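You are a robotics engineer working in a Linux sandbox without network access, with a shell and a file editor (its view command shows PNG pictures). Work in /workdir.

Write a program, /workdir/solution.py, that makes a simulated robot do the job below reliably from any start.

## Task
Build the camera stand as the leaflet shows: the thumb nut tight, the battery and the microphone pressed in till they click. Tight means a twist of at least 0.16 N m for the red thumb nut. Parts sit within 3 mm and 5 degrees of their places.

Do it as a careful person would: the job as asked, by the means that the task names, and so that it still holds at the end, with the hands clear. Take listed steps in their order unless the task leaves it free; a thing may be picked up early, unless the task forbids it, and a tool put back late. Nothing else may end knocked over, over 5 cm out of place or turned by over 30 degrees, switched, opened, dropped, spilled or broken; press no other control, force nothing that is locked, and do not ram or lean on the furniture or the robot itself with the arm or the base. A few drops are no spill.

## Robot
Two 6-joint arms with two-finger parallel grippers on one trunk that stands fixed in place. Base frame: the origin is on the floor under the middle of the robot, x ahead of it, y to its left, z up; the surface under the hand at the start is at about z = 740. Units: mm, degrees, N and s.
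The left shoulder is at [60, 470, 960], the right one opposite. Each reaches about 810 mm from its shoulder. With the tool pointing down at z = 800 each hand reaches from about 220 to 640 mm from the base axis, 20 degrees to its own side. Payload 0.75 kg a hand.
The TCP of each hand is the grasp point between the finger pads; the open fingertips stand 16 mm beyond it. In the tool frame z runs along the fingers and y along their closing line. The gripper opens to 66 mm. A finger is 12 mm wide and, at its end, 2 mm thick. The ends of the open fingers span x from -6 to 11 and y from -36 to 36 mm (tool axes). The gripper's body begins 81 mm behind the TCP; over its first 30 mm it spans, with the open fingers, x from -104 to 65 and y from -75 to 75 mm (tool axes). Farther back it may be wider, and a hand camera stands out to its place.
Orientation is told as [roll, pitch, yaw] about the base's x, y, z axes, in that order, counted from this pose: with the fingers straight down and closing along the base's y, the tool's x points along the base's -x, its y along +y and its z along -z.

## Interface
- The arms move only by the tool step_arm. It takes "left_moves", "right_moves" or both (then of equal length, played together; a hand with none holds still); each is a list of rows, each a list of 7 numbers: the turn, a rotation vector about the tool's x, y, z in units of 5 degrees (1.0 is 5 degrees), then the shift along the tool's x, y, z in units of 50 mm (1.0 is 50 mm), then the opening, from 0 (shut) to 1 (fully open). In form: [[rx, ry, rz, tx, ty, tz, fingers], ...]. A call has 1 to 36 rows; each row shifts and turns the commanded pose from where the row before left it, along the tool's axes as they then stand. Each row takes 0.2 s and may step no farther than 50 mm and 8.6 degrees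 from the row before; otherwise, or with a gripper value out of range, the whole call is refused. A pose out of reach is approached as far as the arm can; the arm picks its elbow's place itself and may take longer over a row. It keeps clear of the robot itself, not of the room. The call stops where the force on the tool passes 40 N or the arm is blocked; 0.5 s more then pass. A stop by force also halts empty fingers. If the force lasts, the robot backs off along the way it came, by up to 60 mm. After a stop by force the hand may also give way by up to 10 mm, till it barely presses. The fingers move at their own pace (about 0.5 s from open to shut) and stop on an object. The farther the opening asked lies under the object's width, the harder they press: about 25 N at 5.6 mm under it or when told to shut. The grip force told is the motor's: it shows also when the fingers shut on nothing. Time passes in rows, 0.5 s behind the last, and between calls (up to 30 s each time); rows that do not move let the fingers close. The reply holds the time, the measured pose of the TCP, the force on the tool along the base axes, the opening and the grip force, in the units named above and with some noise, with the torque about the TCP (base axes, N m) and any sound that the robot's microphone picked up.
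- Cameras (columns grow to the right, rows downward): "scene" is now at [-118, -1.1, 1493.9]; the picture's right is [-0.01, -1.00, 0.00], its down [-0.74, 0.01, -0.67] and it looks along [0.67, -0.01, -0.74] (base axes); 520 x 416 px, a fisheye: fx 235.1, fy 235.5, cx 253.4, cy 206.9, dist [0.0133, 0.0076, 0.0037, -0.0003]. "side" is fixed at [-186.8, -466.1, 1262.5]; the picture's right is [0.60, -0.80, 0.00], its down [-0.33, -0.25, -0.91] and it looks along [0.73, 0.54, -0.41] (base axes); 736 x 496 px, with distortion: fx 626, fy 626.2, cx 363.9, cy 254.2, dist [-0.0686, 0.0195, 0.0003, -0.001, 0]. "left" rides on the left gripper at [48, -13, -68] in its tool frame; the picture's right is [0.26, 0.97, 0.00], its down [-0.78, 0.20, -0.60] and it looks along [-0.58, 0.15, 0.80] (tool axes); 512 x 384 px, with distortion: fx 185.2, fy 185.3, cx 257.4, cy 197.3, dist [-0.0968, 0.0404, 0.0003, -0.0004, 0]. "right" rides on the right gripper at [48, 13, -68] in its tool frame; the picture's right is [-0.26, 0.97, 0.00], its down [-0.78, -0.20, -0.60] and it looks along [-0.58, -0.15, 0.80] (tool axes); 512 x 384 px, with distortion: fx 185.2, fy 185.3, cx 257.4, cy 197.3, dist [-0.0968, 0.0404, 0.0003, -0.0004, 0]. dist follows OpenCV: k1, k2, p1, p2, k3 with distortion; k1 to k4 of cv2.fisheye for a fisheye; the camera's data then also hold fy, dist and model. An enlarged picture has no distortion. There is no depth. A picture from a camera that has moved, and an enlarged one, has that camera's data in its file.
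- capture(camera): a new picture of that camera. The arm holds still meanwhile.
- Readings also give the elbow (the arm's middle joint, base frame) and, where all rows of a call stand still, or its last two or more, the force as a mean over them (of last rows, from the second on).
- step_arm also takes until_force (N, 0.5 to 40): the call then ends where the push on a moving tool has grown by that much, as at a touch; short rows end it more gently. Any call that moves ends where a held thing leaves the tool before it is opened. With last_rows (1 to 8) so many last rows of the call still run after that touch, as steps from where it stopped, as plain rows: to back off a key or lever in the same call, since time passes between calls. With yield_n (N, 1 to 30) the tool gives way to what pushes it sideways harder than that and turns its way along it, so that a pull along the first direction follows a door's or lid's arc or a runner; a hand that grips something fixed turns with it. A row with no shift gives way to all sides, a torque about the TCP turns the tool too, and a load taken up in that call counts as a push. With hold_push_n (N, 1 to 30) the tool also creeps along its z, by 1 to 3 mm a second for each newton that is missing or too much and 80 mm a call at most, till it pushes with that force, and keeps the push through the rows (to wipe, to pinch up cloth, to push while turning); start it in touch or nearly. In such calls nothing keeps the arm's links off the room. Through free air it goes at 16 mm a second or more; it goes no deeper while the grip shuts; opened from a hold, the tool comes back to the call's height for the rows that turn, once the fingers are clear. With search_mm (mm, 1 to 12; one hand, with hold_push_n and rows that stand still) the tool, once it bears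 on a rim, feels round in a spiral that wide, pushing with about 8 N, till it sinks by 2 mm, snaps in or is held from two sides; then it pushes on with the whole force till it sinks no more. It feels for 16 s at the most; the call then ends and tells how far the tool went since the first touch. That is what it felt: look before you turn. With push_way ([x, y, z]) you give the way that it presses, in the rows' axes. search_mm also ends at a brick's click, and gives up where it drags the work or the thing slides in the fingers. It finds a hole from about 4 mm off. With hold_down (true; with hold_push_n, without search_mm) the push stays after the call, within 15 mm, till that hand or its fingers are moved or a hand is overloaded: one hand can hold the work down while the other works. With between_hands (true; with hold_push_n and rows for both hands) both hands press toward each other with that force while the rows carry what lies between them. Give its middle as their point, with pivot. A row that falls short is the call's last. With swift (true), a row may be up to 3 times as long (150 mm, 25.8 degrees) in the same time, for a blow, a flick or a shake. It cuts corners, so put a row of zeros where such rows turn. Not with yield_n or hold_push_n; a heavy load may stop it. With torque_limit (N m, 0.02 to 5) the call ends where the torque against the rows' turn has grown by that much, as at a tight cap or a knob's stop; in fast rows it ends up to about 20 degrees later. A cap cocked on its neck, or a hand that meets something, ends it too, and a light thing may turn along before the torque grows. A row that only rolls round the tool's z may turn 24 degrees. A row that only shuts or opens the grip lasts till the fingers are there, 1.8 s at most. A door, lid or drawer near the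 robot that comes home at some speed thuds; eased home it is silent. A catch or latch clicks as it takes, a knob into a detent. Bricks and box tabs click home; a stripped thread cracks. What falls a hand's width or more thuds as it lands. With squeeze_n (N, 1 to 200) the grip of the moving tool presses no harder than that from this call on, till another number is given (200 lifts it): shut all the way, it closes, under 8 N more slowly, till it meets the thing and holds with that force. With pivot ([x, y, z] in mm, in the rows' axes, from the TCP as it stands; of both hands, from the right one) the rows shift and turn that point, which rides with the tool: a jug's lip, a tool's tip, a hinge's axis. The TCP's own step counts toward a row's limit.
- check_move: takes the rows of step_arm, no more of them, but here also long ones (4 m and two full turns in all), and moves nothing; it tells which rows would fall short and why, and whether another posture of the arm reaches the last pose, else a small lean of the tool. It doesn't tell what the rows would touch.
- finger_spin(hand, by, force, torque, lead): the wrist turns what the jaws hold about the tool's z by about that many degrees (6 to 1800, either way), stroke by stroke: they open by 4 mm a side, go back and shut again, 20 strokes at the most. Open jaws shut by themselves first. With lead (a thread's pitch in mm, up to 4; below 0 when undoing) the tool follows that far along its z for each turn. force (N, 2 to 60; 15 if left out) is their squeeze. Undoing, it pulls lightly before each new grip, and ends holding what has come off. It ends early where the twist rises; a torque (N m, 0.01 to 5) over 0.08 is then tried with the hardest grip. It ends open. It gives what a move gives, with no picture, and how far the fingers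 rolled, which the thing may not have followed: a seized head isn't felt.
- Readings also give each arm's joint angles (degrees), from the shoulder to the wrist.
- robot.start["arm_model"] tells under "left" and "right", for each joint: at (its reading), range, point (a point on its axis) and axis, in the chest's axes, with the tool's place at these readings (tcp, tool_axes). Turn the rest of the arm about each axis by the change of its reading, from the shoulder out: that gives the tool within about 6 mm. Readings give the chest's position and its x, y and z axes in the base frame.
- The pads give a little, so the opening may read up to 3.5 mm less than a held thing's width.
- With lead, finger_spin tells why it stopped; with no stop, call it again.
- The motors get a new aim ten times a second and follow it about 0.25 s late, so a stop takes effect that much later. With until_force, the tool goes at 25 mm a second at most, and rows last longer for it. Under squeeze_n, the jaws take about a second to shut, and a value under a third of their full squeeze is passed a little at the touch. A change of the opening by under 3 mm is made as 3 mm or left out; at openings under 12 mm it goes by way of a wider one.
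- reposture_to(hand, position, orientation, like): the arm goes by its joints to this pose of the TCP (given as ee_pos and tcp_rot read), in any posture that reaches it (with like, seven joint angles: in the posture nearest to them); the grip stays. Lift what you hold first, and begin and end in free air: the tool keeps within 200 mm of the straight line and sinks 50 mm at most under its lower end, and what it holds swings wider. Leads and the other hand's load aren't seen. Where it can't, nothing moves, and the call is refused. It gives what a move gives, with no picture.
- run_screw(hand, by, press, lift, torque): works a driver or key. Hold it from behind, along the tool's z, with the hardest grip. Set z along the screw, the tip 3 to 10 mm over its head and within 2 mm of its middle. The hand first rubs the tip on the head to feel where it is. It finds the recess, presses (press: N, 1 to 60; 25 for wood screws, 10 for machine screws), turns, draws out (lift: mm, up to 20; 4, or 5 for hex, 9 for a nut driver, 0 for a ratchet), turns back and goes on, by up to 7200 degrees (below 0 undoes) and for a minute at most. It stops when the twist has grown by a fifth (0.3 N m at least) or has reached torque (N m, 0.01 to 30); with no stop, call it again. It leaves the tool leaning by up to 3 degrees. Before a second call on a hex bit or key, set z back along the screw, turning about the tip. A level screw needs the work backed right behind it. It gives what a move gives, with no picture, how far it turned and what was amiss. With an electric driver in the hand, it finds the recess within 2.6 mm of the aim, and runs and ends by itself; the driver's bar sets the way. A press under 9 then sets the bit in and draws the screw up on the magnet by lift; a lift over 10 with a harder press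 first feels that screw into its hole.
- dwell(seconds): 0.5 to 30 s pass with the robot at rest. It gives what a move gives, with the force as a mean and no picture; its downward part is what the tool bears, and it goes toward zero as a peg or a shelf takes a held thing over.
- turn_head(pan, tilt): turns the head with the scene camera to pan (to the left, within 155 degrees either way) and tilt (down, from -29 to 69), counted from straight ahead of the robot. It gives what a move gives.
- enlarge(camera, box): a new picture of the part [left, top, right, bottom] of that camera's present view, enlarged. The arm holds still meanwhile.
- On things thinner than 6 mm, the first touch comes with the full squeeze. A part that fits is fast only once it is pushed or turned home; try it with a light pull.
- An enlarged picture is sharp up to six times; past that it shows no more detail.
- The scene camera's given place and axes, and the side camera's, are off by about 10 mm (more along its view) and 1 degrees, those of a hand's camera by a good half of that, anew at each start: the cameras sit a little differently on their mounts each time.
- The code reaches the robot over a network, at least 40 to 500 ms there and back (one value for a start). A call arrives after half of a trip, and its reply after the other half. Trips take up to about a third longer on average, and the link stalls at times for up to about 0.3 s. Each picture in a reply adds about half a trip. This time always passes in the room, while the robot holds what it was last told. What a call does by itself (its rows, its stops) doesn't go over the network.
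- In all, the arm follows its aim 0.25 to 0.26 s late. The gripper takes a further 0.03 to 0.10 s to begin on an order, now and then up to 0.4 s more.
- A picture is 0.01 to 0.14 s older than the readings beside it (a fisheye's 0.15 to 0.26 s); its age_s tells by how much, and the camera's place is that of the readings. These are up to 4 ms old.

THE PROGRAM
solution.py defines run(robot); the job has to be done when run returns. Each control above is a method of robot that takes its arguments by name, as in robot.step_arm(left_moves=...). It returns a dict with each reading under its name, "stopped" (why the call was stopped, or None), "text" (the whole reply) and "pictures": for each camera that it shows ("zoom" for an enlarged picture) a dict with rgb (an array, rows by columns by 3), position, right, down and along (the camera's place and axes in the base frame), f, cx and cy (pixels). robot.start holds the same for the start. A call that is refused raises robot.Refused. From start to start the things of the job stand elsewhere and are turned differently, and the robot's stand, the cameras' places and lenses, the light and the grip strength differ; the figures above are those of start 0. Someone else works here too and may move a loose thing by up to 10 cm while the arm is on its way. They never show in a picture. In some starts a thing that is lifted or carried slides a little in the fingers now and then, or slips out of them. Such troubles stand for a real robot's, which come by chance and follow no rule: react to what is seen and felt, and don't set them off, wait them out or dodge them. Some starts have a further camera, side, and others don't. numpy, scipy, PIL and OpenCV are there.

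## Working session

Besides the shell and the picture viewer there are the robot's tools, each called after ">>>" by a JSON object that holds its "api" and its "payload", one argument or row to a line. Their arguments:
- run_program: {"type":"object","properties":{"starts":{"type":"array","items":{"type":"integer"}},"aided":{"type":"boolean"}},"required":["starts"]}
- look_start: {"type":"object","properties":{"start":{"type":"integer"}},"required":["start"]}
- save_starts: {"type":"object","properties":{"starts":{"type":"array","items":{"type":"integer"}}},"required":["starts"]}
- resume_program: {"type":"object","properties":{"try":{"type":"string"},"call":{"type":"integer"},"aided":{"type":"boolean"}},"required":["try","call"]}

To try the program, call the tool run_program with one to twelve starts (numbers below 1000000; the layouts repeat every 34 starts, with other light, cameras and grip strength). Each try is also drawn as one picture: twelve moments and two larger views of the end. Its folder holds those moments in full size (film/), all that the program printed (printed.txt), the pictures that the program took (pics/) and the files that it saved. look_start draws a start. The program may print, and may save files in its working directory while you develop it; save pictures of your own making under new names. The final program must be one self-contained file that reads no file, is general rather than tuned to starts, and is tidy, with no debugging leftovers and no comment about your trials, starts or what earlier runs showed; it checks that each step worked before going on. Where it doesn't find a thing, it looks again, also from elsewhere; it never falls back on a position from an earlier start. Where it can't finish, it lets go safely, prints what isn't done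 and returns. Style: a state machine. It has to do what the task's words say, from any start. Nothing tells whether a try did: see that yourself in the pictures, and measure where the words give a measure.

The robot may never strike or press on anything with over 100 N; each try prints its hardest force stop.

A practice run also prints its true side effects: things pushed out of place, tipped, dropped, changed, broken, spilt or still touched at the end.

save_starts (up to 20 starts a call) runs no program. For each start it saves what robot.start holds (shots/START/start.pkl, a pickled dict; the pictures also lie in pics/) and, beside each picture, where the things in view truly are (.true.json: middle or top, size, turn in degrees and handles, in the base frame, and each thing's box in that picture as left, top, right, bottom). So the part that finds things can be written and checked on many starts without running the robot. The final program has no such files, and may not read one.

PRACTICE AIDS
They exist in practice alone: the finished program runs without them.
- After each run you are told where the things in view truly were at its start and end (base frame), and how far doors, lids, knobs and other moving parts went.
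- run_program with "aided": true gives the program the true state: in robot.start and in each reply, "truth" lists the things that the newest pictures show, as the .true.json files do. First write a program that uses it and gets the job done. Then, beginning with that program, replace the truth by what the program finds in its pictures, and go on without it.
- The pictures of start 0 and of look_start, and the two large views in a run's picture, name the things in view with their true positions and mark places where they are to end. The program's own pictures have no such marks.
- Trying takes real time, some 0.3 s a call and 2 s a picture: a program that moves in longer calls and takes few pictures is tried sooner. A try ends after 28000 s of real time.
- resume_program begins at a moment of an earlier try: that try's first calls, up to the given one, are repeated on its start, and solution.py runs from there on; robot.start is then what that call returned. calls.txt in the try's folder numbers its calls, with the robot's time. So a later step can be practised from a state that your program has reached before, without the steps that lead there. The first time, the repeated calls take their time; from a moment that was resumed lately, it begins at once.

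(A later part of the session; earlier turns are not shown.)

```bash
cd /workdir && cat src/70_plan.py
```

```text
# ---------------------------------------------------------------- the gripper, and what is in its way

FINGERTIP = 16.0
# The rail, the motor, the bracket and the camera: x, y and z ranges in the tool's frame.
HOUSING = np.array([[-26, 30, -75, 75, -105, -78], [-34, 22, -22, 22, -160, -105], [-106, -34, -23, 23, -142, -100],
                    [28, 68, -26, 26, -92, -60]], float)
# Room that is kept round the fingertips, the fingers, the housing and the arm's links.
ROOM = np.array([2.0, 6.0, 13.0, 48.0])
CELL, CORNER, CELLS = 2.0, np.array([-320.0, -700.0]), np.array([380, 700])


def finger_section(z, width):
    """The corners of a finger's cross-section at height z of the tool's frame."""
    back = FINGERTIP - max(z, -45)
    x0, x1, y0, y1 = -1.4 - 0.36 * back, 8.5 + 0.31 * back, 0.07 * back, 1.6 + 0.38 * back
    return rect((x1 - x0) / 2, (y1 - y0) / 2, z, (x0 + x1) / 2, (width + y0 + y1) / 2)


def fingers_mesh(width):
    mesh = Mesh()
    for side in (1, -1):
        mesh.loft(BLACK, *[(finger_section(z, width) * [1, side, 1])[::side] for z in (-80, -45, -15, FINGERTIP)])
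    return mesh


def fingertips_mesh(width):
    """The exact outline of the fingers' ends, by which a hand camera finds its place on the tool."""
    mesh = Mesh()
    root = np.array([[16.1, 16.5, -20], [-15, 14, -20], [-13.5, 3.26, -20], [18.3, 2.1, -20]])
    for side in (1, -1):
        sections = root + [0, width / 2, 0], finger_section(FINGERTIP, width)
        mesh.loft(BLACK, *[(section * [1, side, 1])[::side] for section in sections])
    keep = mesh.ends[:, :, 2].max(1) > 0
    mesh.ends, mesh.sides, mesh.sharp = mesh.ends[keep], mesh.sides[keep], np.zeros(keep.sum(), bool)
    return mesh


def gripper_mesh(width):
    mesh = fingers_mesh(width).lathe(BLACK, (40, -260), (40, -160), n=8)
    for box in HOUSING:
        mesh.box(BLACK, *box)
    return mesh


@functools.lru_cache(None)
def gripper_points(width):
    """Points on the gripper, each with the number of the room that it needs."""
    points, rooms = [], []
    for z in (16, 11, 6, 0, -7, -15, -25, -35, -45, -62):
        section = finger_section(z, width)
        section = np.r_[section, (section[[0, 2]] + section[[1, 3]]) / 2]
        points += [section, section * [1, -1, 1]]
        rooms += [0 if z > -30 else 1] * 12
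    for box in HOUSING:
        ticks = [np.linspace(a, b, int((b - a) / 26) + 2) for a, b in box.reshape(3, 2)]
        grid = np.array(list(itertools.product(ticks[0], ticks[1], box[4:])))
        points.append(grid)
        rooms += [2] * len(grid)
    points.append(np.array([[0, 0, -165], [0, 0, -200.0]]))
    return np.concatenate(points), np.array(rooms + [3, 3])


def fouls(points, width):
    """Whether any of these points of the tool's frame is in the way of jaws that close to this width."""
    x, y, z = points.T
    back = FINGERTIP - z
    hit = (back > -2) & (x > -2.5 - 0.36 * back) & (x < 9.5 + 0.31 * back) \
        & (np.abs(y) > width / 2 + 2 + 0.07 * back) & (np.abs(y) < width / 2 + 14 + 0.38 * back)
    for box in HOUSING:
        hit |= np.all((points > box[::2] - 12) & (points < box[1::2] + 12), 1)
    return hit.any()


class Relief:
    """The heights of all that stands on the table, widened by each of the rooms."""

    def __init__(self, parts):
        grid = CORNER + CELL * np.moveaxis(np.indices(CELLS), 0, -1)
        top = ground(grid).astype(np.float32)
        self.floor = floor(grid)
        x, y = grid[..., 0], np.abs(grid[..., 1])
        leaflet = np.clip((x - 190) * 3, 0, 280) * (y < 270)
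        top = np.maximum(top, leaflet.astype(np.float32))
        for part in parts:
            points = apply(part.pose, np.r_[part.skin, part.corners])
            np.maximum.at(top, self.cells(points), points[:, 2])
        discs = [cv2.getStructuringElement(cv2.MORPH_ELLIPSE, (2 * int(room / CELL) + 1,) * 2) for room in ROOM]
        self.tops = np.array([cv2.dilate(top, disc) for disc in discs])

    @staticmethod
    def cells(points):
        ij = np.clip((points[..., :2] - CORNER) / CELL + 0.5, 0, CELLS - 1).astype(int)
        return ij[..., 0], ij[..., 1]

    def clearance(self, poses, points, rooms):
        """For each pose, by how much these points clear what is under them."""
        placed = points.astype(np.float32) @ np.swapaxes(poses[:, :3, :3], 1, 2).astype(np.float32) \
            + poses[:, None, :3, 3].astype(np.float32)
        return (placed[..., 2] - self.tops[(rooms,) + self.cells(placed)] - 0.7 * ROOM[rooms]).min(1)

    def arm_clearance(self, arm, q, width, load=None):
        """The same for an arm at these joint positions, with the points of what it holds."""
        elbow, wrist, _ = arm.linkage.links(q)
        poses = arm.calibration.pose(q)
        points, rooms = gripper_points(round(width))
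        if load is not None:
            points, rooms = np.r_[points, load], np.r_[rooms, np.ones(len(load), int)]
        forearm = apply(arm.calibration.base, wrist[:, None] + np.linspace(0, 1, 7)[:, None] * (elbow - wrist)[:, None])
        return np.minimum(self.clearance(poses, points, rooms),
                          (forearm[..., 2] - self.tops[(3,) + self.cells(forearm)] - ROOM[3]).min(1))

    def route(self, arm, goal, width, load=None):
        """A path of joint positions to the goal that keeps clear of everything."""
        def raised(q, by):
            return np.maximum(q - by * np.array([0, 1, 0.25, 0, 0, 0]), JOINT_RANGE[0] - 5)

        def drawn_in(q, by):
            return np.r_[q[0], min(q[1], 25) - by, max(q[2], 80), q[3:]]

        options = [[goal]] + [[raised(arm.q, a), raised(goal, b), goal] for a in (0, 7, 14, 25) for b in (0, 7, 14, 25)]
        options += [[raised(arm.q, a), drawn_in(arm.q, a), drawn_in(goal, a), raised(goal, a), goal] for a in (10, 25)]
        wanted = min(30, self.arm_clearance(arm, np.array([arm.q, goal]), width, load).min() - 2)
        best = (-np.inf, None, None)
        for corners in options:
            corners = [arm.q] + corners
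            path = np.concatenate([np.linspace(a, b, int(np.abs(b - a).max() / 1.5) + 2)[1:]
                                   for a, b in zip(corners, corners[1:])])
            from_ends = np.minimum(np.abs(path - arm.q).max(1), np.abs(path - goal).max(1))
            clearance = self.arm_clearance(arm, path, width, load)
            short = np.minimum(wanted + 2.5 * from_ends, 40) - clearance
            score = -max(short.max(), 0) - 0.05 * len(path)
            if score > best[0]:
                best = (score, path, clearance.min())
        if best[2] < min(wanted, 0) - 3:
            raise Setback(f"no free way for the {arm.name} arm")
        return best[1]


# ---------------------------------------------------------------- choosing grasps

BACK_OFF = 65.0
REGRASP_COST = 4.0
STROKE_STEP, STROKE_OPENING = 5, 44


def discomfort(q):
    """Grows as the joints near their limits or a singular posture; infinite beyond them."""
    margin = np.minimum(q - JOINT_RANGE[0], JOINT_RANGE[1] - q) / [10, 8, 25, 60, 25, 25]
    return np.where(margin.min(-1) < 0, np.inf, np.sum(np.maximum(1 - margin, 0) ** 2, -1))


class Grasps:
    """Ways to hold a part: poses[k, i] is the tool's pose in the part's frame, for its twin i."""

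    def __init__(self, poses, widths, costs):
        self.poses, self.widths, self.costs = np.array(poses), np.array(widths), np.array(costs)

    @classmethod
    def of(cls, part):
        poses, widths, costs = [], [], []
        skin = np.r_[part.skin, part.corners]
        for rank, (point, axis, width) in enumerate(part.pinches):
            for y, angle in itertools.product((axis, -axis), np.arange(0, 360, 7.5)):
                z = exp_rot(angle * y) @ (-UP if abs(y[2]) < 0.5 else np.eye(3)[0])
                G = frame(np.c_[np.cross(y, z), y, z], point) @ shift(*-PINCH)
                known = poses and np.abs(np.array(poses) - G).max((2, 3)).min() < 1e-3
                if not known and not fouls(apply(inv(G), skin), width):
                    poses.append(part.twins @ G)
                    widths.append(width)
                    costs.append(0.3 * rank + (width > 50))
        return cls(poses, widths, costs)

    def like(self, grasp):
        """Which of these grasps resemble that one."""
        return np.sum(self.poses[..., :3, :3] * grasp[:3, :3], (2, 3)).max(1) > 1 + 2 * np.cos(np.radians(20))

    def rate(self, arm, pose, relief, rise, play, steepest):
        """The cost of each grasp on the part at a pose, where the jaws have this play; and its best twin."""
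        tools = (pose @ self.poses).reshape(-1, 4, 4)
        kinds = np.repeat(np.arange(len(self.poses)), self.poses.shape[1])
        tilt = np.degrees(np.arccos(np.clip(-tools[:, 2, 2], -1, 1)))
        cost = np.where(tilt < steepest, (tilt / 45) ** 2 + 0.3 * (tools[:, 2, 0] > 0.1), np.inf)
        for moved in (lambda T: T, lambda T: shift(z=rise) @ T, lambda T: T @ shift(z=-BACK_OFF)):
            live = np.flatnonzero(np.isfinite(cost))
            cost[live] += discomfort(arm.calibration.joints(moved(tools[live]), exact=False)) / 2
        for width in np.unique(self.widths):
            live = np.flatnonzero(np.isfinite(cost) & (self.widths[kinds] == width))
            if len(live):
                clear = np.inf
                for opening, back in ((width + play, 0), (width, 0), (width + play, 15), (width + play, 40)):
                    points, rooms = gripper_points(round(min(opening, FULL_OPENING)))
                    clear = np.minimum(clear, relief.clearance(tools[live] @ shift(z=-back), points, rooms))
                cost[live] += np.where(clear < 0, np.inf, 0.5 * np.exp(-np.maximum(clear, 0) / 2))
        cost = cost.reshape(self.poses.shape[:2])
        return cost.min(1) + self.costs / 2, cost.argmin(1)


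class Move:
    """One pick and place: the arm, its grasp and the jaws' width on the part, and where the part goes."""

    def __init__(self, arm, grasp, width, target, final):
        self.arm, self.grasp, self.width, self.target, self.final = arm, grasp, width, target, final
        self.failures, self.looks, self.torques = 0, 0, []


def free_spots(part, arms, relief):
    """A few roomy places on the mat, within easy reach of one arm or of both."""
    spots = np.array(list(itertools.product(np.arange(-120.0, 121, 10), np.arange(-360.0, 361, 10))))
    taken = ((relief.tops[0] != MAT) | (relief.floor != MAT)).astype(np.uint8)
    room = CELL * cv2.distanceTransform(1 - taken, cv2.DIST_L2, 5)[relief.cells(spots)]
    tall = (relief.tops[0] > FOOT + 1).astype(np.uint8)
    elbow_room = CELL * cv2.distanceTransform(1 - tall, cv2.DIST_L2, 5)[relief.cells(spots)]
    merit = np.minimum(elbow_room, 70) + np.minimum(room, part.radius + 15) - 1e4 * (room < 0.75 * part.radius + 6)
    far = np.array([np.linalg.norm(spots - apply(arm.calibration.base, arm.linkage.shoulder)[:2], axis=1) for arm in arms])
    chosen = []
    for strain, count in ((np.abs(far[0] - 430), 2), (np.abs(far[1] - 430), 2), (far.max(0) - 560, 3)):
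        score = merit - 0.4 * np.maximum(strain, 0)
        for _ in range(count):
            if score.max() > -5e3:
                chosen.append(spots[np.argmax(score)])
                score[np.linalg.norm(spots - chosen[-1], axis=1) < 45] = -np.inf
    return chosen


def resting_places(part, arms, relief):
    return [part.lying(up, yaw, *spot) for spot in free_spots(part, arms, relief)
            for up in part.ups[:part.steady] for yaw in part.yaws(up, 30)]


def plan_move(part, grasps, seat, arms, relief, penalties):
    """The first pick and place on the cheapest way of the part to its seat, by way of the mat if need be."""
    def rate(pose, rise, play, steepest):
        rated = [grasps.rate(arm, pose, relief, rise, play, steepest) for arm in arms]
        return np.array([cost for cost, _ in rated]), np.array([twin for _, twin in rated])

    start, start_twins = rate(part.pose, part.rise, 20, 75)
    start = start + penalties
    places = [seat]
    rated = [rate(seat, part.travel + 25, 10, 100)]
    to_go = np.zeros(1)
    if (start + rated[0][0]).min() > REGRASP_COST + 1:
        places += resting_places(part, arms, relief)
        rated += [rate(pose, 40, 20, 60) for pose in places[1:]]
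        to_go = np.r_[0, np.full(len(places) - 1, np.inf)]
    costs = np.array([cost for cost, _ in rated])
    for _ in range(3):
        onward = (costs + to_go[:, None, None]).min(0)
        to_go[1:] = (costs[1:] + onward).min((1, 2)) + REGRASP_COST
    total = start + costs + to_go[:, None, None]
    place, hand, kind = np.unravel_index(np.argmin(total), total.shape)
    if not np.isfinite(total.min()):
        raise Setback(f"no hand can bring the {part.name} to its place")
    grasp, at_target = (grasps.poses[kind, twins[hand, kind]] for twins in (start_twins, rated[place][1]))
    return Move(arms[hand], grasp, grasps.widths[kind], places[place] @ at_target @ inv(grasp), bool(place == 0))


def plan_lay(part, grasp, width, arm, relief):
    """The easiest way to put a held part down on the mat."""
    grasps = Grasps([part.twins @ grasp], [width], [0])
    places = resting_places(part, [arm, arm], relief)
    rated = [grasps.rate(arm, place, relief, 40, 20, 85) for place in places]
    if not any(np.isfinite(cost[0]) for cost, _ in rated):
        raise Setback(f"there is no room to put the {part.name} down")
    best = np.argmin([cost[0] for cost, _ in rated])
    return Move(arm, grasp, width, places[best] @ part.twins[rated[best][1][0]], False)


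def lookout(arm, spot, turn, relief):
    """Joint positions from which a hand's camera looks at a spot from the board's middle, or from so far aside."""
    heading = np.degrees(np.arctan2(spot[1], spot[0] + 60)) + turn
    poses = np.array([frame(rot_z(heading + aside) @ rot_y(180 - slant), spot) @ shift(z=-distance) @ frame(rot_z(roll))
                      @ frame(rot_x(-12)) @ inv(arm.camera) for aside, slant, distance, roll in itertools.product(
                          (0, -20, 20), (55, 45, 30), (230, 280), np.arange(0, 360, 20))])
    q = arm.joints(poses)
    cost = discomfort(q) + np.arange(len(q)) // 18 * 0.15 + 2 * (1 + poses[:, 2, 2])
    cost[relief.arm_clearance(arm, q, FULL_OPENING) < 25] = np.inf
    return q[np.argmin(cost)] if np.isfinite(cost.min()) else None


def can_turn(arm, tools, relief):
    """Which of a row of tool poses round the nut the arm can pass through, with its jaws open."""
    q = arm.calibration.joints(tools, exact=False)
    free = (relief.clearance(tools, *gripper_points(STROKE_OPENING + 2)) > 0) & (discomfort(q) < 1.2) & (q[:, 2] > 36)
    free[1:] &= np.abs(np.diff(q, axis=0)).max(1) < 3 * STROKE_STEP
    return free


def longest_stroke(arm, nut, grasp, relief):
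    """How far, at the most, this grasp can turn the nut clockwise; and the nut's pose where that stroke begins."""
    poses = nut @ frame(rot_z(np.arange(720, 0, -STROKE_STEP)))
    edges = np.flatnonzero(np.diff(np.r_[0, can_turn(arm, poses @ grasp, relief), 0])).reshape(-1, 2)
    if not len(edges):
        return 0.0, nut
    first, last = edges[np.argmax(edges[:, 1] - edges[:, 0])]
    return STROKE_STEP * (last - first - 1), poses[first]


def plan_strokes(part, grasps, arms, relief, penalties):
    """The arm and the grasp that turn the nut farthest in one stroke."""
    options = []
    for (hand, arm), (kind, grasp) in itertools.product(enumerate(arms), enumerate(grasps.poses[:, 0])):
        tilt = angle_between(grasp[:3, 2], -UP)
        if tilt < 65:
            span, begin = longest_stroke(arm, part.pose, grasp, relief)
            merit = np.log(span + 1) - (tilt / 90) ** 2 - 0.3 * penalties[hand, kind]
            options.append((merit, span, Move(arm, grasp, grasps.widths[kind], begin, True)))
    _, span, move = max(options, key=lambda option: option[0])
    if span < 20:
        raise Setback(f"no hand can turn the {part.name}")
    return move
```

```bash
cd /workdir && sed -n 1,300p src/80_job.py
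```

```text
# ---------------------------------------------------------------- the job

PARKED = np.array([-45.0, -26, 115, 0, 88, 0])
TRIES, SETBACKS = 12, 60
CERTAIN = 0.42
EASIEST_FIRST = "column", "ring light", "arm", "camera", "battery", "thumb nut", "microphone", "counterweight"
HOVER = 3.5
# The nut: its pitch, the length of its thread and the last stretch of it (degrees), and the twist that it gets.
PITCH, THREAD, CAREFUL_FROM, TIGHT = 1.25, 2160.0, 150.0, 0.25
ROLL_STIFFNESS = np.radians(STIFFNESS[5])
# Where, beside the measured seat, a part is tried again when it does not go in.
HOPS = [(0, 0)] * 3 + [r * rot_z(a)[:2, 0] for r, n in ((1.4, 4), (2.6, 7)) for a in np.arange(n) * 360 / n]
# Places that a hand looks at when the head camera does not find a part.
LOOKOUTS = [(40, -450), (40, 450), (130, 330), (130, -330), (130, 120), (130, -120), (-130, -400), (-130, 400),
            (-150, -130), (-150, 130), (-20, -250), (-20, 250)]


class Job:
    """The state machine. Each state is a method that does one step and names the next."""

    def __init__(self, robot):
        self.rig = Rig(robot)
        self.arms = self.rig.arms
        self.kit = {part.name: part for part in make_kit()}
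        self.grasps = {name: Grasps.of(part) for name, part in self.kit.items()}
        self.penalties = {name: np.zeros((2, len(grasps.poses))) for name, grasps in self.grasps.items()}
        self.barred = {name: [] for name in self.kit}
        self.tries = dict.fromkeys(self.kit, 0)
        self.foot = self.kit["foot"]
        self.foot.pose, self.foot.seated = self.foot.seat, True
        self.part = self.move = self.grip = None
        self.setbacks, self.to_turn = 0, THREAD

    def run(self):
        state = self.start
        while state:
            try:
                state = state()
            except Setback as setback:
                print(f"Setback: {setback}.")
                self.setbacks += 1
                state = self.recover if self.setbacks < SETBACKS else None
        for part in self.kit.values():
            if not part.seated:
                print(f"Not done: the {part.name} is not fitted.")

    # ------------------------------------------------------------ what is where

    def chain(self, name):
        """The names of the parts that carry this one, from the foot up, and its own."""
        return self.chain(self.kit[name].base) + (name,) if name else ()

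    def seat(self, part, bodies=None):
        """A part's pose in the finished stand: as built so far, or as these bodies were seen."""
        base = self.kit[part.base]
        return (bodies[base] if bodies else base).pose @ part.seat

    def placed(self, *but):
        return [part for part in self.kit.values() if part.pose is not None and part not in but]

    def relief(self, *but):
        return Relief(self.placed(*but))

    def bodies(self, *but):
        """The board and the parts; in a fit, those of the stand move within their play."""
        bodies = {part: Body(part.mesh, part.pose, self.chain(part.name) if part.seated else (), part.seated)
                  for part in self.placed(*but)}
        return {None: BOARD, **bodies}

    def play(self, centre):
        return {part.name: carried(part.play, part.pose, centre) for part in self.placed() if part.seated}

    def hand_views(self, arm, points):
        """The whole picture of a hand's camera and one of these points enlarged, without the fingers."""
        views = [self.rig.hand_view(arm), self.rig.hand_view(arm, apply(inv(arm.pose), points))]
        for view in views:
            view.cover(fingers_mesh(arm.width), np.eye(4), view.f / 70)
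            view.pose = arm.pose @ view.pose
        return views

    def views_at_stand(self, arm, pose):
        """What the hand's camera and the head's show of the part at a pose, and of what it goes on."""
        focus = np.r_[apply(pose, self.part.corners), cube(pose[:3, 3] - 10 * UP, 22)]
        scene = self.rig.scene_view(np.r_[focus, cube(pose[:3, 3], 45)])
        scene.cover(gripper_mesh(arm.width), arm.pose, scene.f / 300)
        return self.hand_views(arm, focus) + [scene]

    def locate(self, arm, views, bodies, centre, priors=None, searched=()):
        """Fits the bodies to the views, and corrects the arm's calibration by what is fixed among them."""
        H, doubt = arm.calibration.forecast(arm.q, centre)
        priors = {"hand": doubt, "scene": spread(0.5, 0.1), **self.play(centre), **(priors or {})}
        fit = Fit(views, list(bodies.values()), priors, centre).solve("hand", *searched)
        if fit.matched(BOARD)[0] > 0.3 or fit.matched()[0] > 0.4:
            arm.calibration.learn(H, doubt, *fit.found("hand"))
        return fit

    def look_at_held(self):
        """Measures how the part sits in the jaws; gives the pose that it is to take."""
        arm, part, final = self.move.arm, self.part, self.move.final
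        pose = arm.pose @ self.grip
        views = self.views_at_stand(arm, pose) if final else self.hand_views(arm, apply(pose, part.corners))
        slid = twist_between(inv(self.move.grasp), self.grip, PINCH) * [1, 0, 1, 0, 1, 0]
        guess, best = twist(slid, PINCH) @ inv(self.move.grasp), (0.0, None, None)
        for mm, degrees in ((2.5, 4), (7, 15)):
            bodies = self.bodies(part)
            held = bodies[part] = Body(part.mesh, arm.pose @ guess, ("hand", "grip"))
            doubt = spread((mm, 0.8, mm), (part.sway, degrees, 0.8))
            priors = {"grip": carried(doubt, arm.pose @ shift(*PINCH), pose[:3, 3])}
            fit = self.locate(arm, views, bodies, pose[:3, 3], priors, ("grip",) + self.chain(part.base)[1:] * final)
            if fit.matched(held)[0] > best[0]:
                best = fit.matched(held)[0], inv(arm.pose) @ held.pose, self.seat(part, bodies)
            if best[0] > 0.5:
                break
        if best[0] < 0.25:
            raise Setback(f"the {part.name} is not seen in the jaws")
        self.grip = best[1]
        return part.nearest_twin(best[2], self.move.target) if final else self.move.target

    def look_closely(self, arm, doubt):
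        """Measures the part with a hand's camera; tells whether it is about where it was taken to be."""
        part, bodies = self.part, self.bodies(self.part)
        views = self.hand_views(arm, cube(part.middle(), min(part.radius, 70) + 10))
        self.locate(arm, views, bodies, part.middle())
        others = scenery(bodies)
        views = [view.looking_for(part, others) for view in views]
        score, pose = weigh(part, part.pose, views, others, doubt)
        flat = laid_flat(part, pose if score > 0.3 else part.pose, views[0].pose[:3, 3])
        if flat is not None:
            H, hand = arm.calibration.forecast(arm.q, part.middle(flat))
            body = Body(part.mesh, flat, ("part",))
            priors = {"hand": hand, "part": spread((3, 3, 0.3), (0.4, 0.4, 5))}
            fit = Fit(views, [body] + others, priors, part.middle(flat)).solve("part")
            flat_score = weigh(part, body.pose, views, others, spread(0.1, 0.1))[0]
            if flat_score > max(0.3, 0.85 * score):
                arm.calibration.learn(H, hand, *fit.found("hand"))
                score, pose = flat_score, body.pose
        if score > 0.3:
            part.pose = part.nearest_twin(pose, part.pose)
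        return score > 0.3 or colour_match(part, part.pose, views, others)[1] < 0.3

    def look_at_seat(self, arm):
        """Measures the part where it was let go on the stand; gives its pose relative to its seat."""
        part, bodies = self.part, self.bodies()
        views = self.views_at_stand(arm, part.pose)
        self.locate(arm, views, bodies, part.pose[:3, 3], searched=self.chain(part.base)[1:])
        seat = part.nearest_twin(self.seat(part, bodies), part.pose)
        del bodies[part]
        guesses = seat, part.pose, seat @ shift(z=(inv(seat) @ part.pose)[2, 3])
        score, pose = max((weigh(part, pose, views, scenery(bodies), spread(1.5, 1.5)) for pose in guesses),
                          key=lambda result: result[0])
        if score < 0.25:
            raise Setback(f"the {part.name} is not seen in its place")
        part.pose = part.nearest_twin(pose, part.pose)
        return inv(seat) @ part.nearest_twin(pose, seat)

    # ------------------------------------------------------------ ways of moving

    def travel(self, arm, goal, relief):
        """Takes an arm, with what it holds, to these joint positions."""
        load = None if self.grip is None else apply(self.grip, np.r_[self.part.dabs, self.part.corners[::3]])
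        arm.regain_aim()
        arm.follow(relief.route(arm, goal, arm.width, load))

    def park(self, arm):
        if not arm.parked:
            self.travel(arm, PARKED, self.relief())
            arm.parked = True

    def make_way_for(self, arm):
        self.park(self.arms[1 - self.arms.index(arm)])

    def holding(self):
        return self.grip is not None and self.move.width - 5 < self.move.arm.width < self.move.width + 2.5

    def check_hold(self):
        if not self.holding():
            raise Setback(f"the jaws do not hold the {self.part.name}")

    def let_go(self, arm, play=10.0):
        """Opens the jaws and draws them back."""
        arm.ease()
        arm.grip(max(arm.width, self.move.width) + play)
        self.grip = None
        arm.line(arm.pose @ shift(z=-BACK_OFF))

    def height(self, target):
        """How far the held part is above a pose."""
        return (inv(target) @ self.move.arm.pose @ self.grip)[2, 3]

    def tool_for(self, target, height):
        return target @ shift(z=height) @ inv(self.grip)

    def bring(self, target, height, slack=1.0):
        """Brings the held part to a height above a pose."""
        self.move.arm.move(self.tool_for(target, height), self.grip[:3, 3], slack)

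    def lower(self, target, touch):
        """Lowers the held part till it is held up; till the first touch it is steered toward the target."""
        arm, tip = self.move.arm, self.grip[:3, 3]
        aim, height, lag = arm.rest, self.height(target), 0.0
        while lag < 6 and height > -3:
            down, lead = arm.downward(tip)
            pace = 1.5 if abs(height - touch) < 5 else 2.5
            aim = aim + pace * down
            if height > touch + 0.7:
                aim += 0.6 * arm.steer(arm.error(self.tool_for(target, height), tip), tip)
            arm.command([aim + lead] * 2)
            height, before = self.height(target), height
            lag = max(0.0, lag + pace - 0.2 - (before - height))
        return height

    def wiggle(self, target, force):
        """Rubs and twists the held part a little with the wrist, while pressing on it."""
        arm, tip = self.move.arm, self.grip[:3, 3]
        down, lead = arm.downward(tip)
        aim = arm.at_ease(arm.q) + 2 * down + lead + arm.strain(-force * UP, tip)
        aim += arm.steer(arm.error(self.tool_for(target, self.height(target)), tip), tip)
        rubs = [arm.steer([1.5 * np.cos(a), 1.5 * np.sin(a), 0, 0, 0, 2.5 * np.sin(a / 2)], tip)
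                for a in np.arange(1, 13) * np.pi / 3]
        arm.command([aim + rub for rub in rubs] + [aim] * 2)
        return self.height(target)

    def stroke(self, grasp, push, most=340):
        """Turns the nut clockwise as far as the arm can; gives the joints' path, and whether the nut is tight.

        The twist is the torque's rise over what it was at the same point of earlier strokes."""
        arm, part, begin = self.move.arm, self.part, self.part.pose

        def turned_by(angle):
            return begin @ frame(rot_z(-angle), np.multiply.outer(-angle / 360 * PITCH, UP))

        angles = np.arange(0.0, most, STROKE_STEP)
        free = can_turn(arm, turned_by(angles) @ grasp, self.relief(part))
        angles = angles[:3 + np.argmin(np.r_[free[3:], False])]
        path = arm.joints(turned_by(angles) @ grasp)
        lead = np.clip(np.gradient(path, axis=0) / 0.15, -1, 1) * arm.drag(path)
        aims = arm.at_ease(path) + lead + arm.strain(-push * UP, PINCH, path)
        earlier, angle, rise = np.array(self.move.torques).reshape(-1, 2), 0.0, 0.0
        while angle < angles[-1] and rise < TIGHT:
            careful = self.to_turn < CAREFUL_FROM or rise > 0.15
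            step = np.clip((TIGHT + 0.05 - rise) / ROLL_STIFFNESS, 0.7, 2.0) if careful else 30.0
            step = min(step, angles[-1] - angle)
            ticks = angle + step * np.minimum(np.arange(1, step / STROKE_STEP + 2) * STROKE_STEP / step, 1)
            arm.command(np.array([np.interp(ticks, angles, joint) for joint in aims.T]).T)
            angle, self.to_turn = angle + step, self.to_turn - step
            part.pose = turned_by(angle)
            alike = earlier[np.abs(earlier[:, 0] - angle) < 31]
            usual = np.average(alike[:, 1], weights=32 - np.abs(alike[:, 0] - angle)) if len(alike) else 0.08
            rise = arm.torque[2] - usual
            if rise < 0.15:
                self.move.torques.append((angle, arm.torque[2]))
        return path, rise >= TIGHT

    # ------------------------------------------------------------ states: getting to know the table

    def start(self):
        """Clears the head camera's view and finds the board."""
        for arm in self.arms:
            arm.regain_aim()
            arm.follow(np.linspace(arm.q, PARKED, 30), speed=35)
            arm.parked = True
        self.rig.face_table()
        for half in (160, 200, 130):
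            picture = self.rig.enlarged("scene", np.array([[260 - half, 208], [260 + half, 208]]))
            view = View(picture, camera_pose(picture))
            if find_board(view, list(self.bodies().values())):
                self.rig.base = view.pose @ inv(camera_pose(picture))
                self.table_views(spread(4, 0.4))
                for arm in self.arms:
                    arm.calibration.base = self.rig.base
                self.kit["column"].pose = shift(*COLUMN_HOLDER, MAT)
                return self.calibrate
        print("The board was not found.")
        return None

    def table_views(self, doubt):
        """Three enlarged views that cover the table; they also correct the head camera's pose."""
        views = [self.rig.scene_view(cube((10, y, 15), (250, 190, 15))) for y in (330, 0, -330)]
        priors = {"scene": doubt, **self.play(np.zeros(3))}
        bodies = self.bodies()
        fit = Fit(views, list(bodies.values()), priors, np.zeros(3), count=600).solve("scene")
        self.rig.base = fit.motion("scene") @ self.rig.base
        return views, bodies

    def follow_foot(self, views, bodies):
        """Brings the stand's pose up to date if its foot has been shifted on the mat."""
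        foot = self.foot
        others = scenery({part: body for part, body in bodies.items() if part not in (None, foot)})
        score, pose = weigh(foot, bodies[foot].pose, views, others, foot.play)
        if score < 0.55:
            better, found = find(foot, views, [], zone=(-110, 110, -130, 130))
            if better > score + 0.1:
                pose = found
        distance, angle = gap(foot.pose, pose)
        if distance > 1.5 or angle > 0.6:
            foot.pose = frame(rot_z(log_rot(pose[:3, :3])[2]), pose[:3, 3] * [1, 1, 0])
            for part in self.placed(foot):
                if part.seated or part.threaded:
                    part.pose = bodies[part].pose = part.nearest_twin(self.seat(part), part.pose)
            bodies[foot].pose = foot.pose
```

```bash
cd /workdir && sed -n 301,570p src/80_job.py
```

```text
    def calibrate(self):
        """Each hand looks at its fingertips and at the board from a few poses."""
        relief = self.relief()
        for arm in self.arms:
            arm.opening = 44.0
            shoulder = apply(self.rig.base, arm.linkage.shoulder)
            looks, tips = [], []
            for x, y, tilt, roll in ((-60, 230, 10, 0), (-50, 130, 30, 50), (-40, 130, 30, -50)):
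                spot = np.array([x, -y * arm.side, 170.0])
                way = np.degrees(np.arctan2(*(spot - shoulder)[1::-1]))
                R = rot_z(way) @ rot_y(-tilt) @ np.diag([-1.0, 1, -1]) @ rot_z(roll)
                self.travel(arm, np.clip(arm.joints(frame(R, spot)), *JOINT_RANGE), relief)
                looks.append((arm.q, self.rig.hand_view(arm)))
                tips.append(self.rig.hand_view(arm, cube((3, 0, 2), (20, 45, 20))))
            fit = Fit(tips, [Body(fingertips_mesh(arm.width), np.eye(4))], {"hand": spread(4.5, 0.4)},
                      arm.camera[:3, 3]).solve("hand").solve("hand")
            arm.mount_error = fit.motion("hand")
            for q, view in looks:
                view.pose = arm.mount_error @ view.pose
                view.cover(fingers_mesh(arm.width), np.eye(4), 3)
                view.pose = arm.calibration.pose(q) @ view.pose
                H, doubt = arm.calibration.forecast(q, view.pose[:3, 3])
                fit = Fit([view], [BOARD, Body(self.foot.mesh, self.foot.pose)], {"hand": doubt}, view.pose[:3, 3],
                          count=500).solve("hand").solve("hand")
                if fit.matched()[0] > 0.35:
                    arm.calibration.learn(H, doubt, *fit.found("hand"))
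                arm.calibration.moved(60)
            self.park(arm)
        return self.survey

    def survey(self):
        """With both hands out of the way, checks what is built and finds what is not."""
        for arm in self.arms:
            self.park(arm)
        self.move = None
        views, bodies = self.table_views(spread(0.5, 0.1))
        self.follow_foot(views, bodies)
        for part in (self.kit[name] for name in EASIEST_FIRST):
            others = scenery({**self.bodies(part), **{p: bodies[p] for p in self.placed(part) if p.seated}})
            seen = [view.looking_for(part, others) for view in views]
            score = 0.0
            if part.pose is not None:
                pose = bodies[part].pose
                score = weigh(part, pose, seen, others, spread(2, 3))[0]
                if score > CERTAIN - 0.05 or colour_match(part, pose, seen, others)[1] < 0.5:
                    continue
            better, pose = find(part, seen, others, barred=self.barred[part.name])
            if not (part.seated or part.threaded):
                part.pose = pose if better > CERTAIN else None
            elif better > max(CERTAIN + 0.1, score + 0.25) and np.linalg.norm(part.middle(pose) - part.middle()) > 8:
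                print(f"The {part.name} has come off.")
                part.pose, part.threaded = pose, False
                for other in self.kit.values():
                    other.seated &= part.name not in self.chain(other.name)
        self.part = next((part for part in self.kit.values() if not part.seated), None)
        if self.part is None or self.tries[self.part.name] >= TRIES:
            return None
        self.tries[self.part.name] += 1
        return self.take_nut if self.part.threaded else self.search if self.part.pose is None else self.plan

    def search(self):
        """Looks for the next part with the hands' cameras, from other sides than the head does."""
        part, relief = self.part, self.relief()
        for turn, (x, y) in itertools.product((0, 50, -50), LOOKOUTS):
            arm = self.arms[0 if y > 0 else 1]
            q = lookout(arm, np.array([x, y, 15.0]), turn, relief)
            if q is None:
                continue
            self.make_way_for(arm)
            arm.opening = FULL_OPENING
            self.travel(arm, q, relief)
            views, bodies = self.hand_views(arm, cube((x, y, 15), (90, 90, 15))), self.bodies(part)
            self.locate(arm, views, bodies, np.array([x, y, 15.0]))
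            others = scenery(bodies)
            score, pose = find(part, [views[1].looking_for(part, others)], others, barred=self.barred[part.name])
            if score > CERTAIN:
                part.pose = pose
                return self.plan
        self.barred[part.name].clear()
        self.tries[part.name] += TRIES // 2
        raise Setback(f"the {part.name} is not to be seen")

    # ------------------------------------------------------------ states: moving a part

    def plan(self):
        part = self.part
        self.move = plan_move(part, self.grasps[part.name], self.seat(part), self.arms, self.relief(part),
                              self.penalties[part.name])
        self.make_way_for(self.move.arm)
        return self.reach

    def reach(self):
        """Goes to just before the part, and closes in on it by looking from close by."""
        arm, part, planned = self.move.arm, self.part, self.part.pose
        arm.opening = min(self.move.width + 20, FULL_OPENING)
        self.travel(arm, arm.joints(part.pose @ self.move.grasp @ shift(z=-BACK_OFF)), self.relief())
        for back, doubt in ((25, spread(5, 6)), (0, spread(1.5, 2))):
            if not self.look_closely(arm, doubt):
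                self.barred[part.name].append(part.middle())
                part.pose = None
                raise Setback(f"the {part.name} is not where it was")
            distance, angle = gap(planned @ self.move.grasp, part.pose @ self.move.grasp)
            if distance > 20 or angle > 15:
                raise Setback(f"the {part.name} lies otherwise than it seemed")
            arm.move(part.pose @ self.move.grasp @ shift(z=-back), slack=4 if back else 1.5)
        return self.grasp

    def grasp(self):
        arm, part = self.move.arm, self.part
        arm.grip(0)
        self.grip, part.pose = inv(self.move.grasp), None
        self.barred[part.name].clear()
        self.check_hold()
        arm.line(shift(z=part.rise) @ arm.pose)
        self.check_hold()
        return self.carry

    def carry(self):
        arm, part = self.move.arm, self.part
        above = part.travel + 25 if self.move.final else 40
        self.travel(arm, arm.joints(self.tool_for(self.move.target, above)), self.relief())
        self.check_hold()
        self.move.target = self.look_at_held()
        tool = self.tool_for(self.move.target, 0)
        if self.relief().clearance(tool[None], *gripper_points(round(arm.width)))[0] < -3 \
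                or discomfort(arm.joints(tool)) > 1e3 and discomfort(arm.joints(self.move.target @ self.move.grasp)) < 1:
            raise Setback(f"the {part.name} has slid too far in the jaws")
        return self.fit if self.move.final else self.lay

    def lay(self):
        """Sets the part down on the mat, to take it anew."""
        target = self.move.target
        self.bring(target, 5, slack=3)
        self.lower(target, 0)
        self.part.pose = target
        self.let_go(self.move.arm, 20)
        return self.survey

    def fit(self):
        """Lines the part up over its seat and lowers it in; where it stands on the rim it hops aside."""
        part = self.part
        self.bring(self.move.target, part.travel + 14, slack=3)
        self.rig.clicked = False
        for number, hop in enumerate(HOPS):
            self.bring(shift(*hop) @ self.move.target, part.travel + HOVER, slack=2)
            self.check_hold()
            if number < 3 or number % 4 == 3:
                self.move.target = self.look_at_held()
            target = shift(*hop) @ self.move.target
            self.bring(target, part.travel + HOVER - 0.5)
            height = self.lower(target, part.travel)
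            if height > part.travel - part.entry:
                height = self.wiggle(target, 2)
            if height < part.travel - part.entry:
                self.move.target = target
                return {"click": self.press, "thread": self.start_thread}.get(part.fastening, self.sink)
        raise Setback(f"the {part.name} does not go in")

    def sink(self):
        """Works a part that has entered its seat all the way down."""
        target = self.move.target
        for force in (3, 4, 6, 8):
            if self.height(target) > 1.5 and self.lower(target, np.inf) > 1.5:
                self.wiggle(target, force)
        return self.release

    def press(self):
        """Presses ever harder till the part clicks."""
        arm, tip = self.move.arm, self.grip[:3, 3]
        down, lead = arm.downward(tip)
        aim = arm.at_ease(arm.q) + 3 * down + lead
        for force in range(4, 42, 3):
            arm.command([aim + arm.strain(-force * UP, tip)] * 3)
            if self.rig.clicked:
                arm.command([arm.rest] * 2)
                return self.release
            if np.linalg.norm(arm.force) > 35 or self.height(self.move.target) < -6:
                break
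        arm.ease()
        raise Setback(f"the {self.part.name} does not click")

    def start_thread(self):
        """Gives the nut its first stroke under a light push, and lets it stand on the thread."""
        part, arm = self.part, self.move.arm
        part.pose = self.move.target @ shift(z=self.height(self.move.target))
        self.to_turn = THREAD
        self.stroke(inv(self.grip), push=2.0, most=95)
        part.threaded = self.height(self.move.target) < part.travel - 1
        if not part.threaded:
            raise Setback(f"the {part.name} does not take the thread")
        self.let_go(arm, STROKE_OPENING - self.move.width)
        return self.take_nut

    def take_nut(self):
        """Goes to the threaded nut with the grasp that makes the longest strokes."""
        part = self.part
        part.pose = shift(*part.pose[:3, 3])
        self.move = plan_strokes(part, self.grasps[part.name], self.arms, self.relief(part), self.penalties[part.name])
        arm, part.pose = self.move.arm, self.move.target
        self.make_way_for(arm)
        arm.opening = STROKE_OPENING + 6
        self.travel(arm, arm.joints(part.pose @ self.move.grasp @ shift(z=-BACK_OFF)), self.relief())
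        arm.line(part.pose @ self.move.grasp @ shift(z=-20))
        return self.screw

    def screw(self):
        """Looks how far the nut has come, and gives it about a turn more, stroke by stroke."""
        part, move, arm = self.part, self.move, self.move.arm
        offset = self.look_at_seat(arm)[:3, 3]
        if np.hypot(*offset[:2]) > 4 or offset[2] > part.travel + 2:
            raise Setback(f"the {part.name} is not on its thread")
        self.to_turn = np.clip(self.to_turn, *((offset[2] + np.array([-1.5, 1.0])) * 360 / PITCH))
        move.looks += 1
        if move.looks > 14:
            raise Setback(f"the {part.name} does not get tight")
        begin, enough = frame(move.target[:3, :3], part.pose[:3, 3]), self.to_turn - 360
        while self.to_turn > enough:
            part.pose = begin
            arm.move(begin @ move.grasp, slack=2.5)
            arm.grip(0)
            if arm.width < move.width - 5:
                raise Setback(f"the jaws have missed the {part.name}")
            path, tight = self.stroke(move.grasp, push=5.0)
            if tight:
                return self.release
            arm.ease()
            arm.grip(STROKE_OPENING)
            arm.follow(path[::-1], speed=40)
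            begin = frame(begin[:3, :3], part.pose[:3, 3])
        return self.screw

    def release(self):
        """Lets go of the part and checks that it is in its place."""
        arm, part = self.move.arm, self.part
        if self.grip is not None:
            part.pose = arm.pose @ self.grip
        self.let_go(arm)
        distance, angle = gap(shift(*part.anchor), self.look_at_seat(arm) @ shift(*part.anchor))
        if distance > 3 or angle > 4:
            raise Setback(f"the {part.name} does not sit right")
        part.pose, part.seated = part.nearest_twin(self.seat(part), part.pose), True
        return self.survey

    def recover(self):
        """Puts down what is held, or draws the empty hand back, and starts afresh."""
        move, part = self.move, self.part
        if move is None:
            return self.survey
        arm = move.arm
        move.failures += 1
        self.penalties[part.name][self.arms.index(arm)] += 0.7 * self.grasps[part.name].like(move.grasp)
        if self.holding() and not part.threaded and move.failures < 3:
            arm.ease()
            arm.line(shift(z=part.rise) @ arm.pose)
            self.move = plan_lay(part, inv(self.grip), move.width, arm, self.relief())
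            self.move.failures = move.failures
            return self.carry
        if self.holding() and not part.threaded:
            self.lower(shift(z=-400) @ arm.pose @ self.grip, np.inf)
        if not arm.parked and move.failures < 5:
            self.let_go(arm, 20)
        return self.survey


def run(robot):
    Job(robot).run()
```

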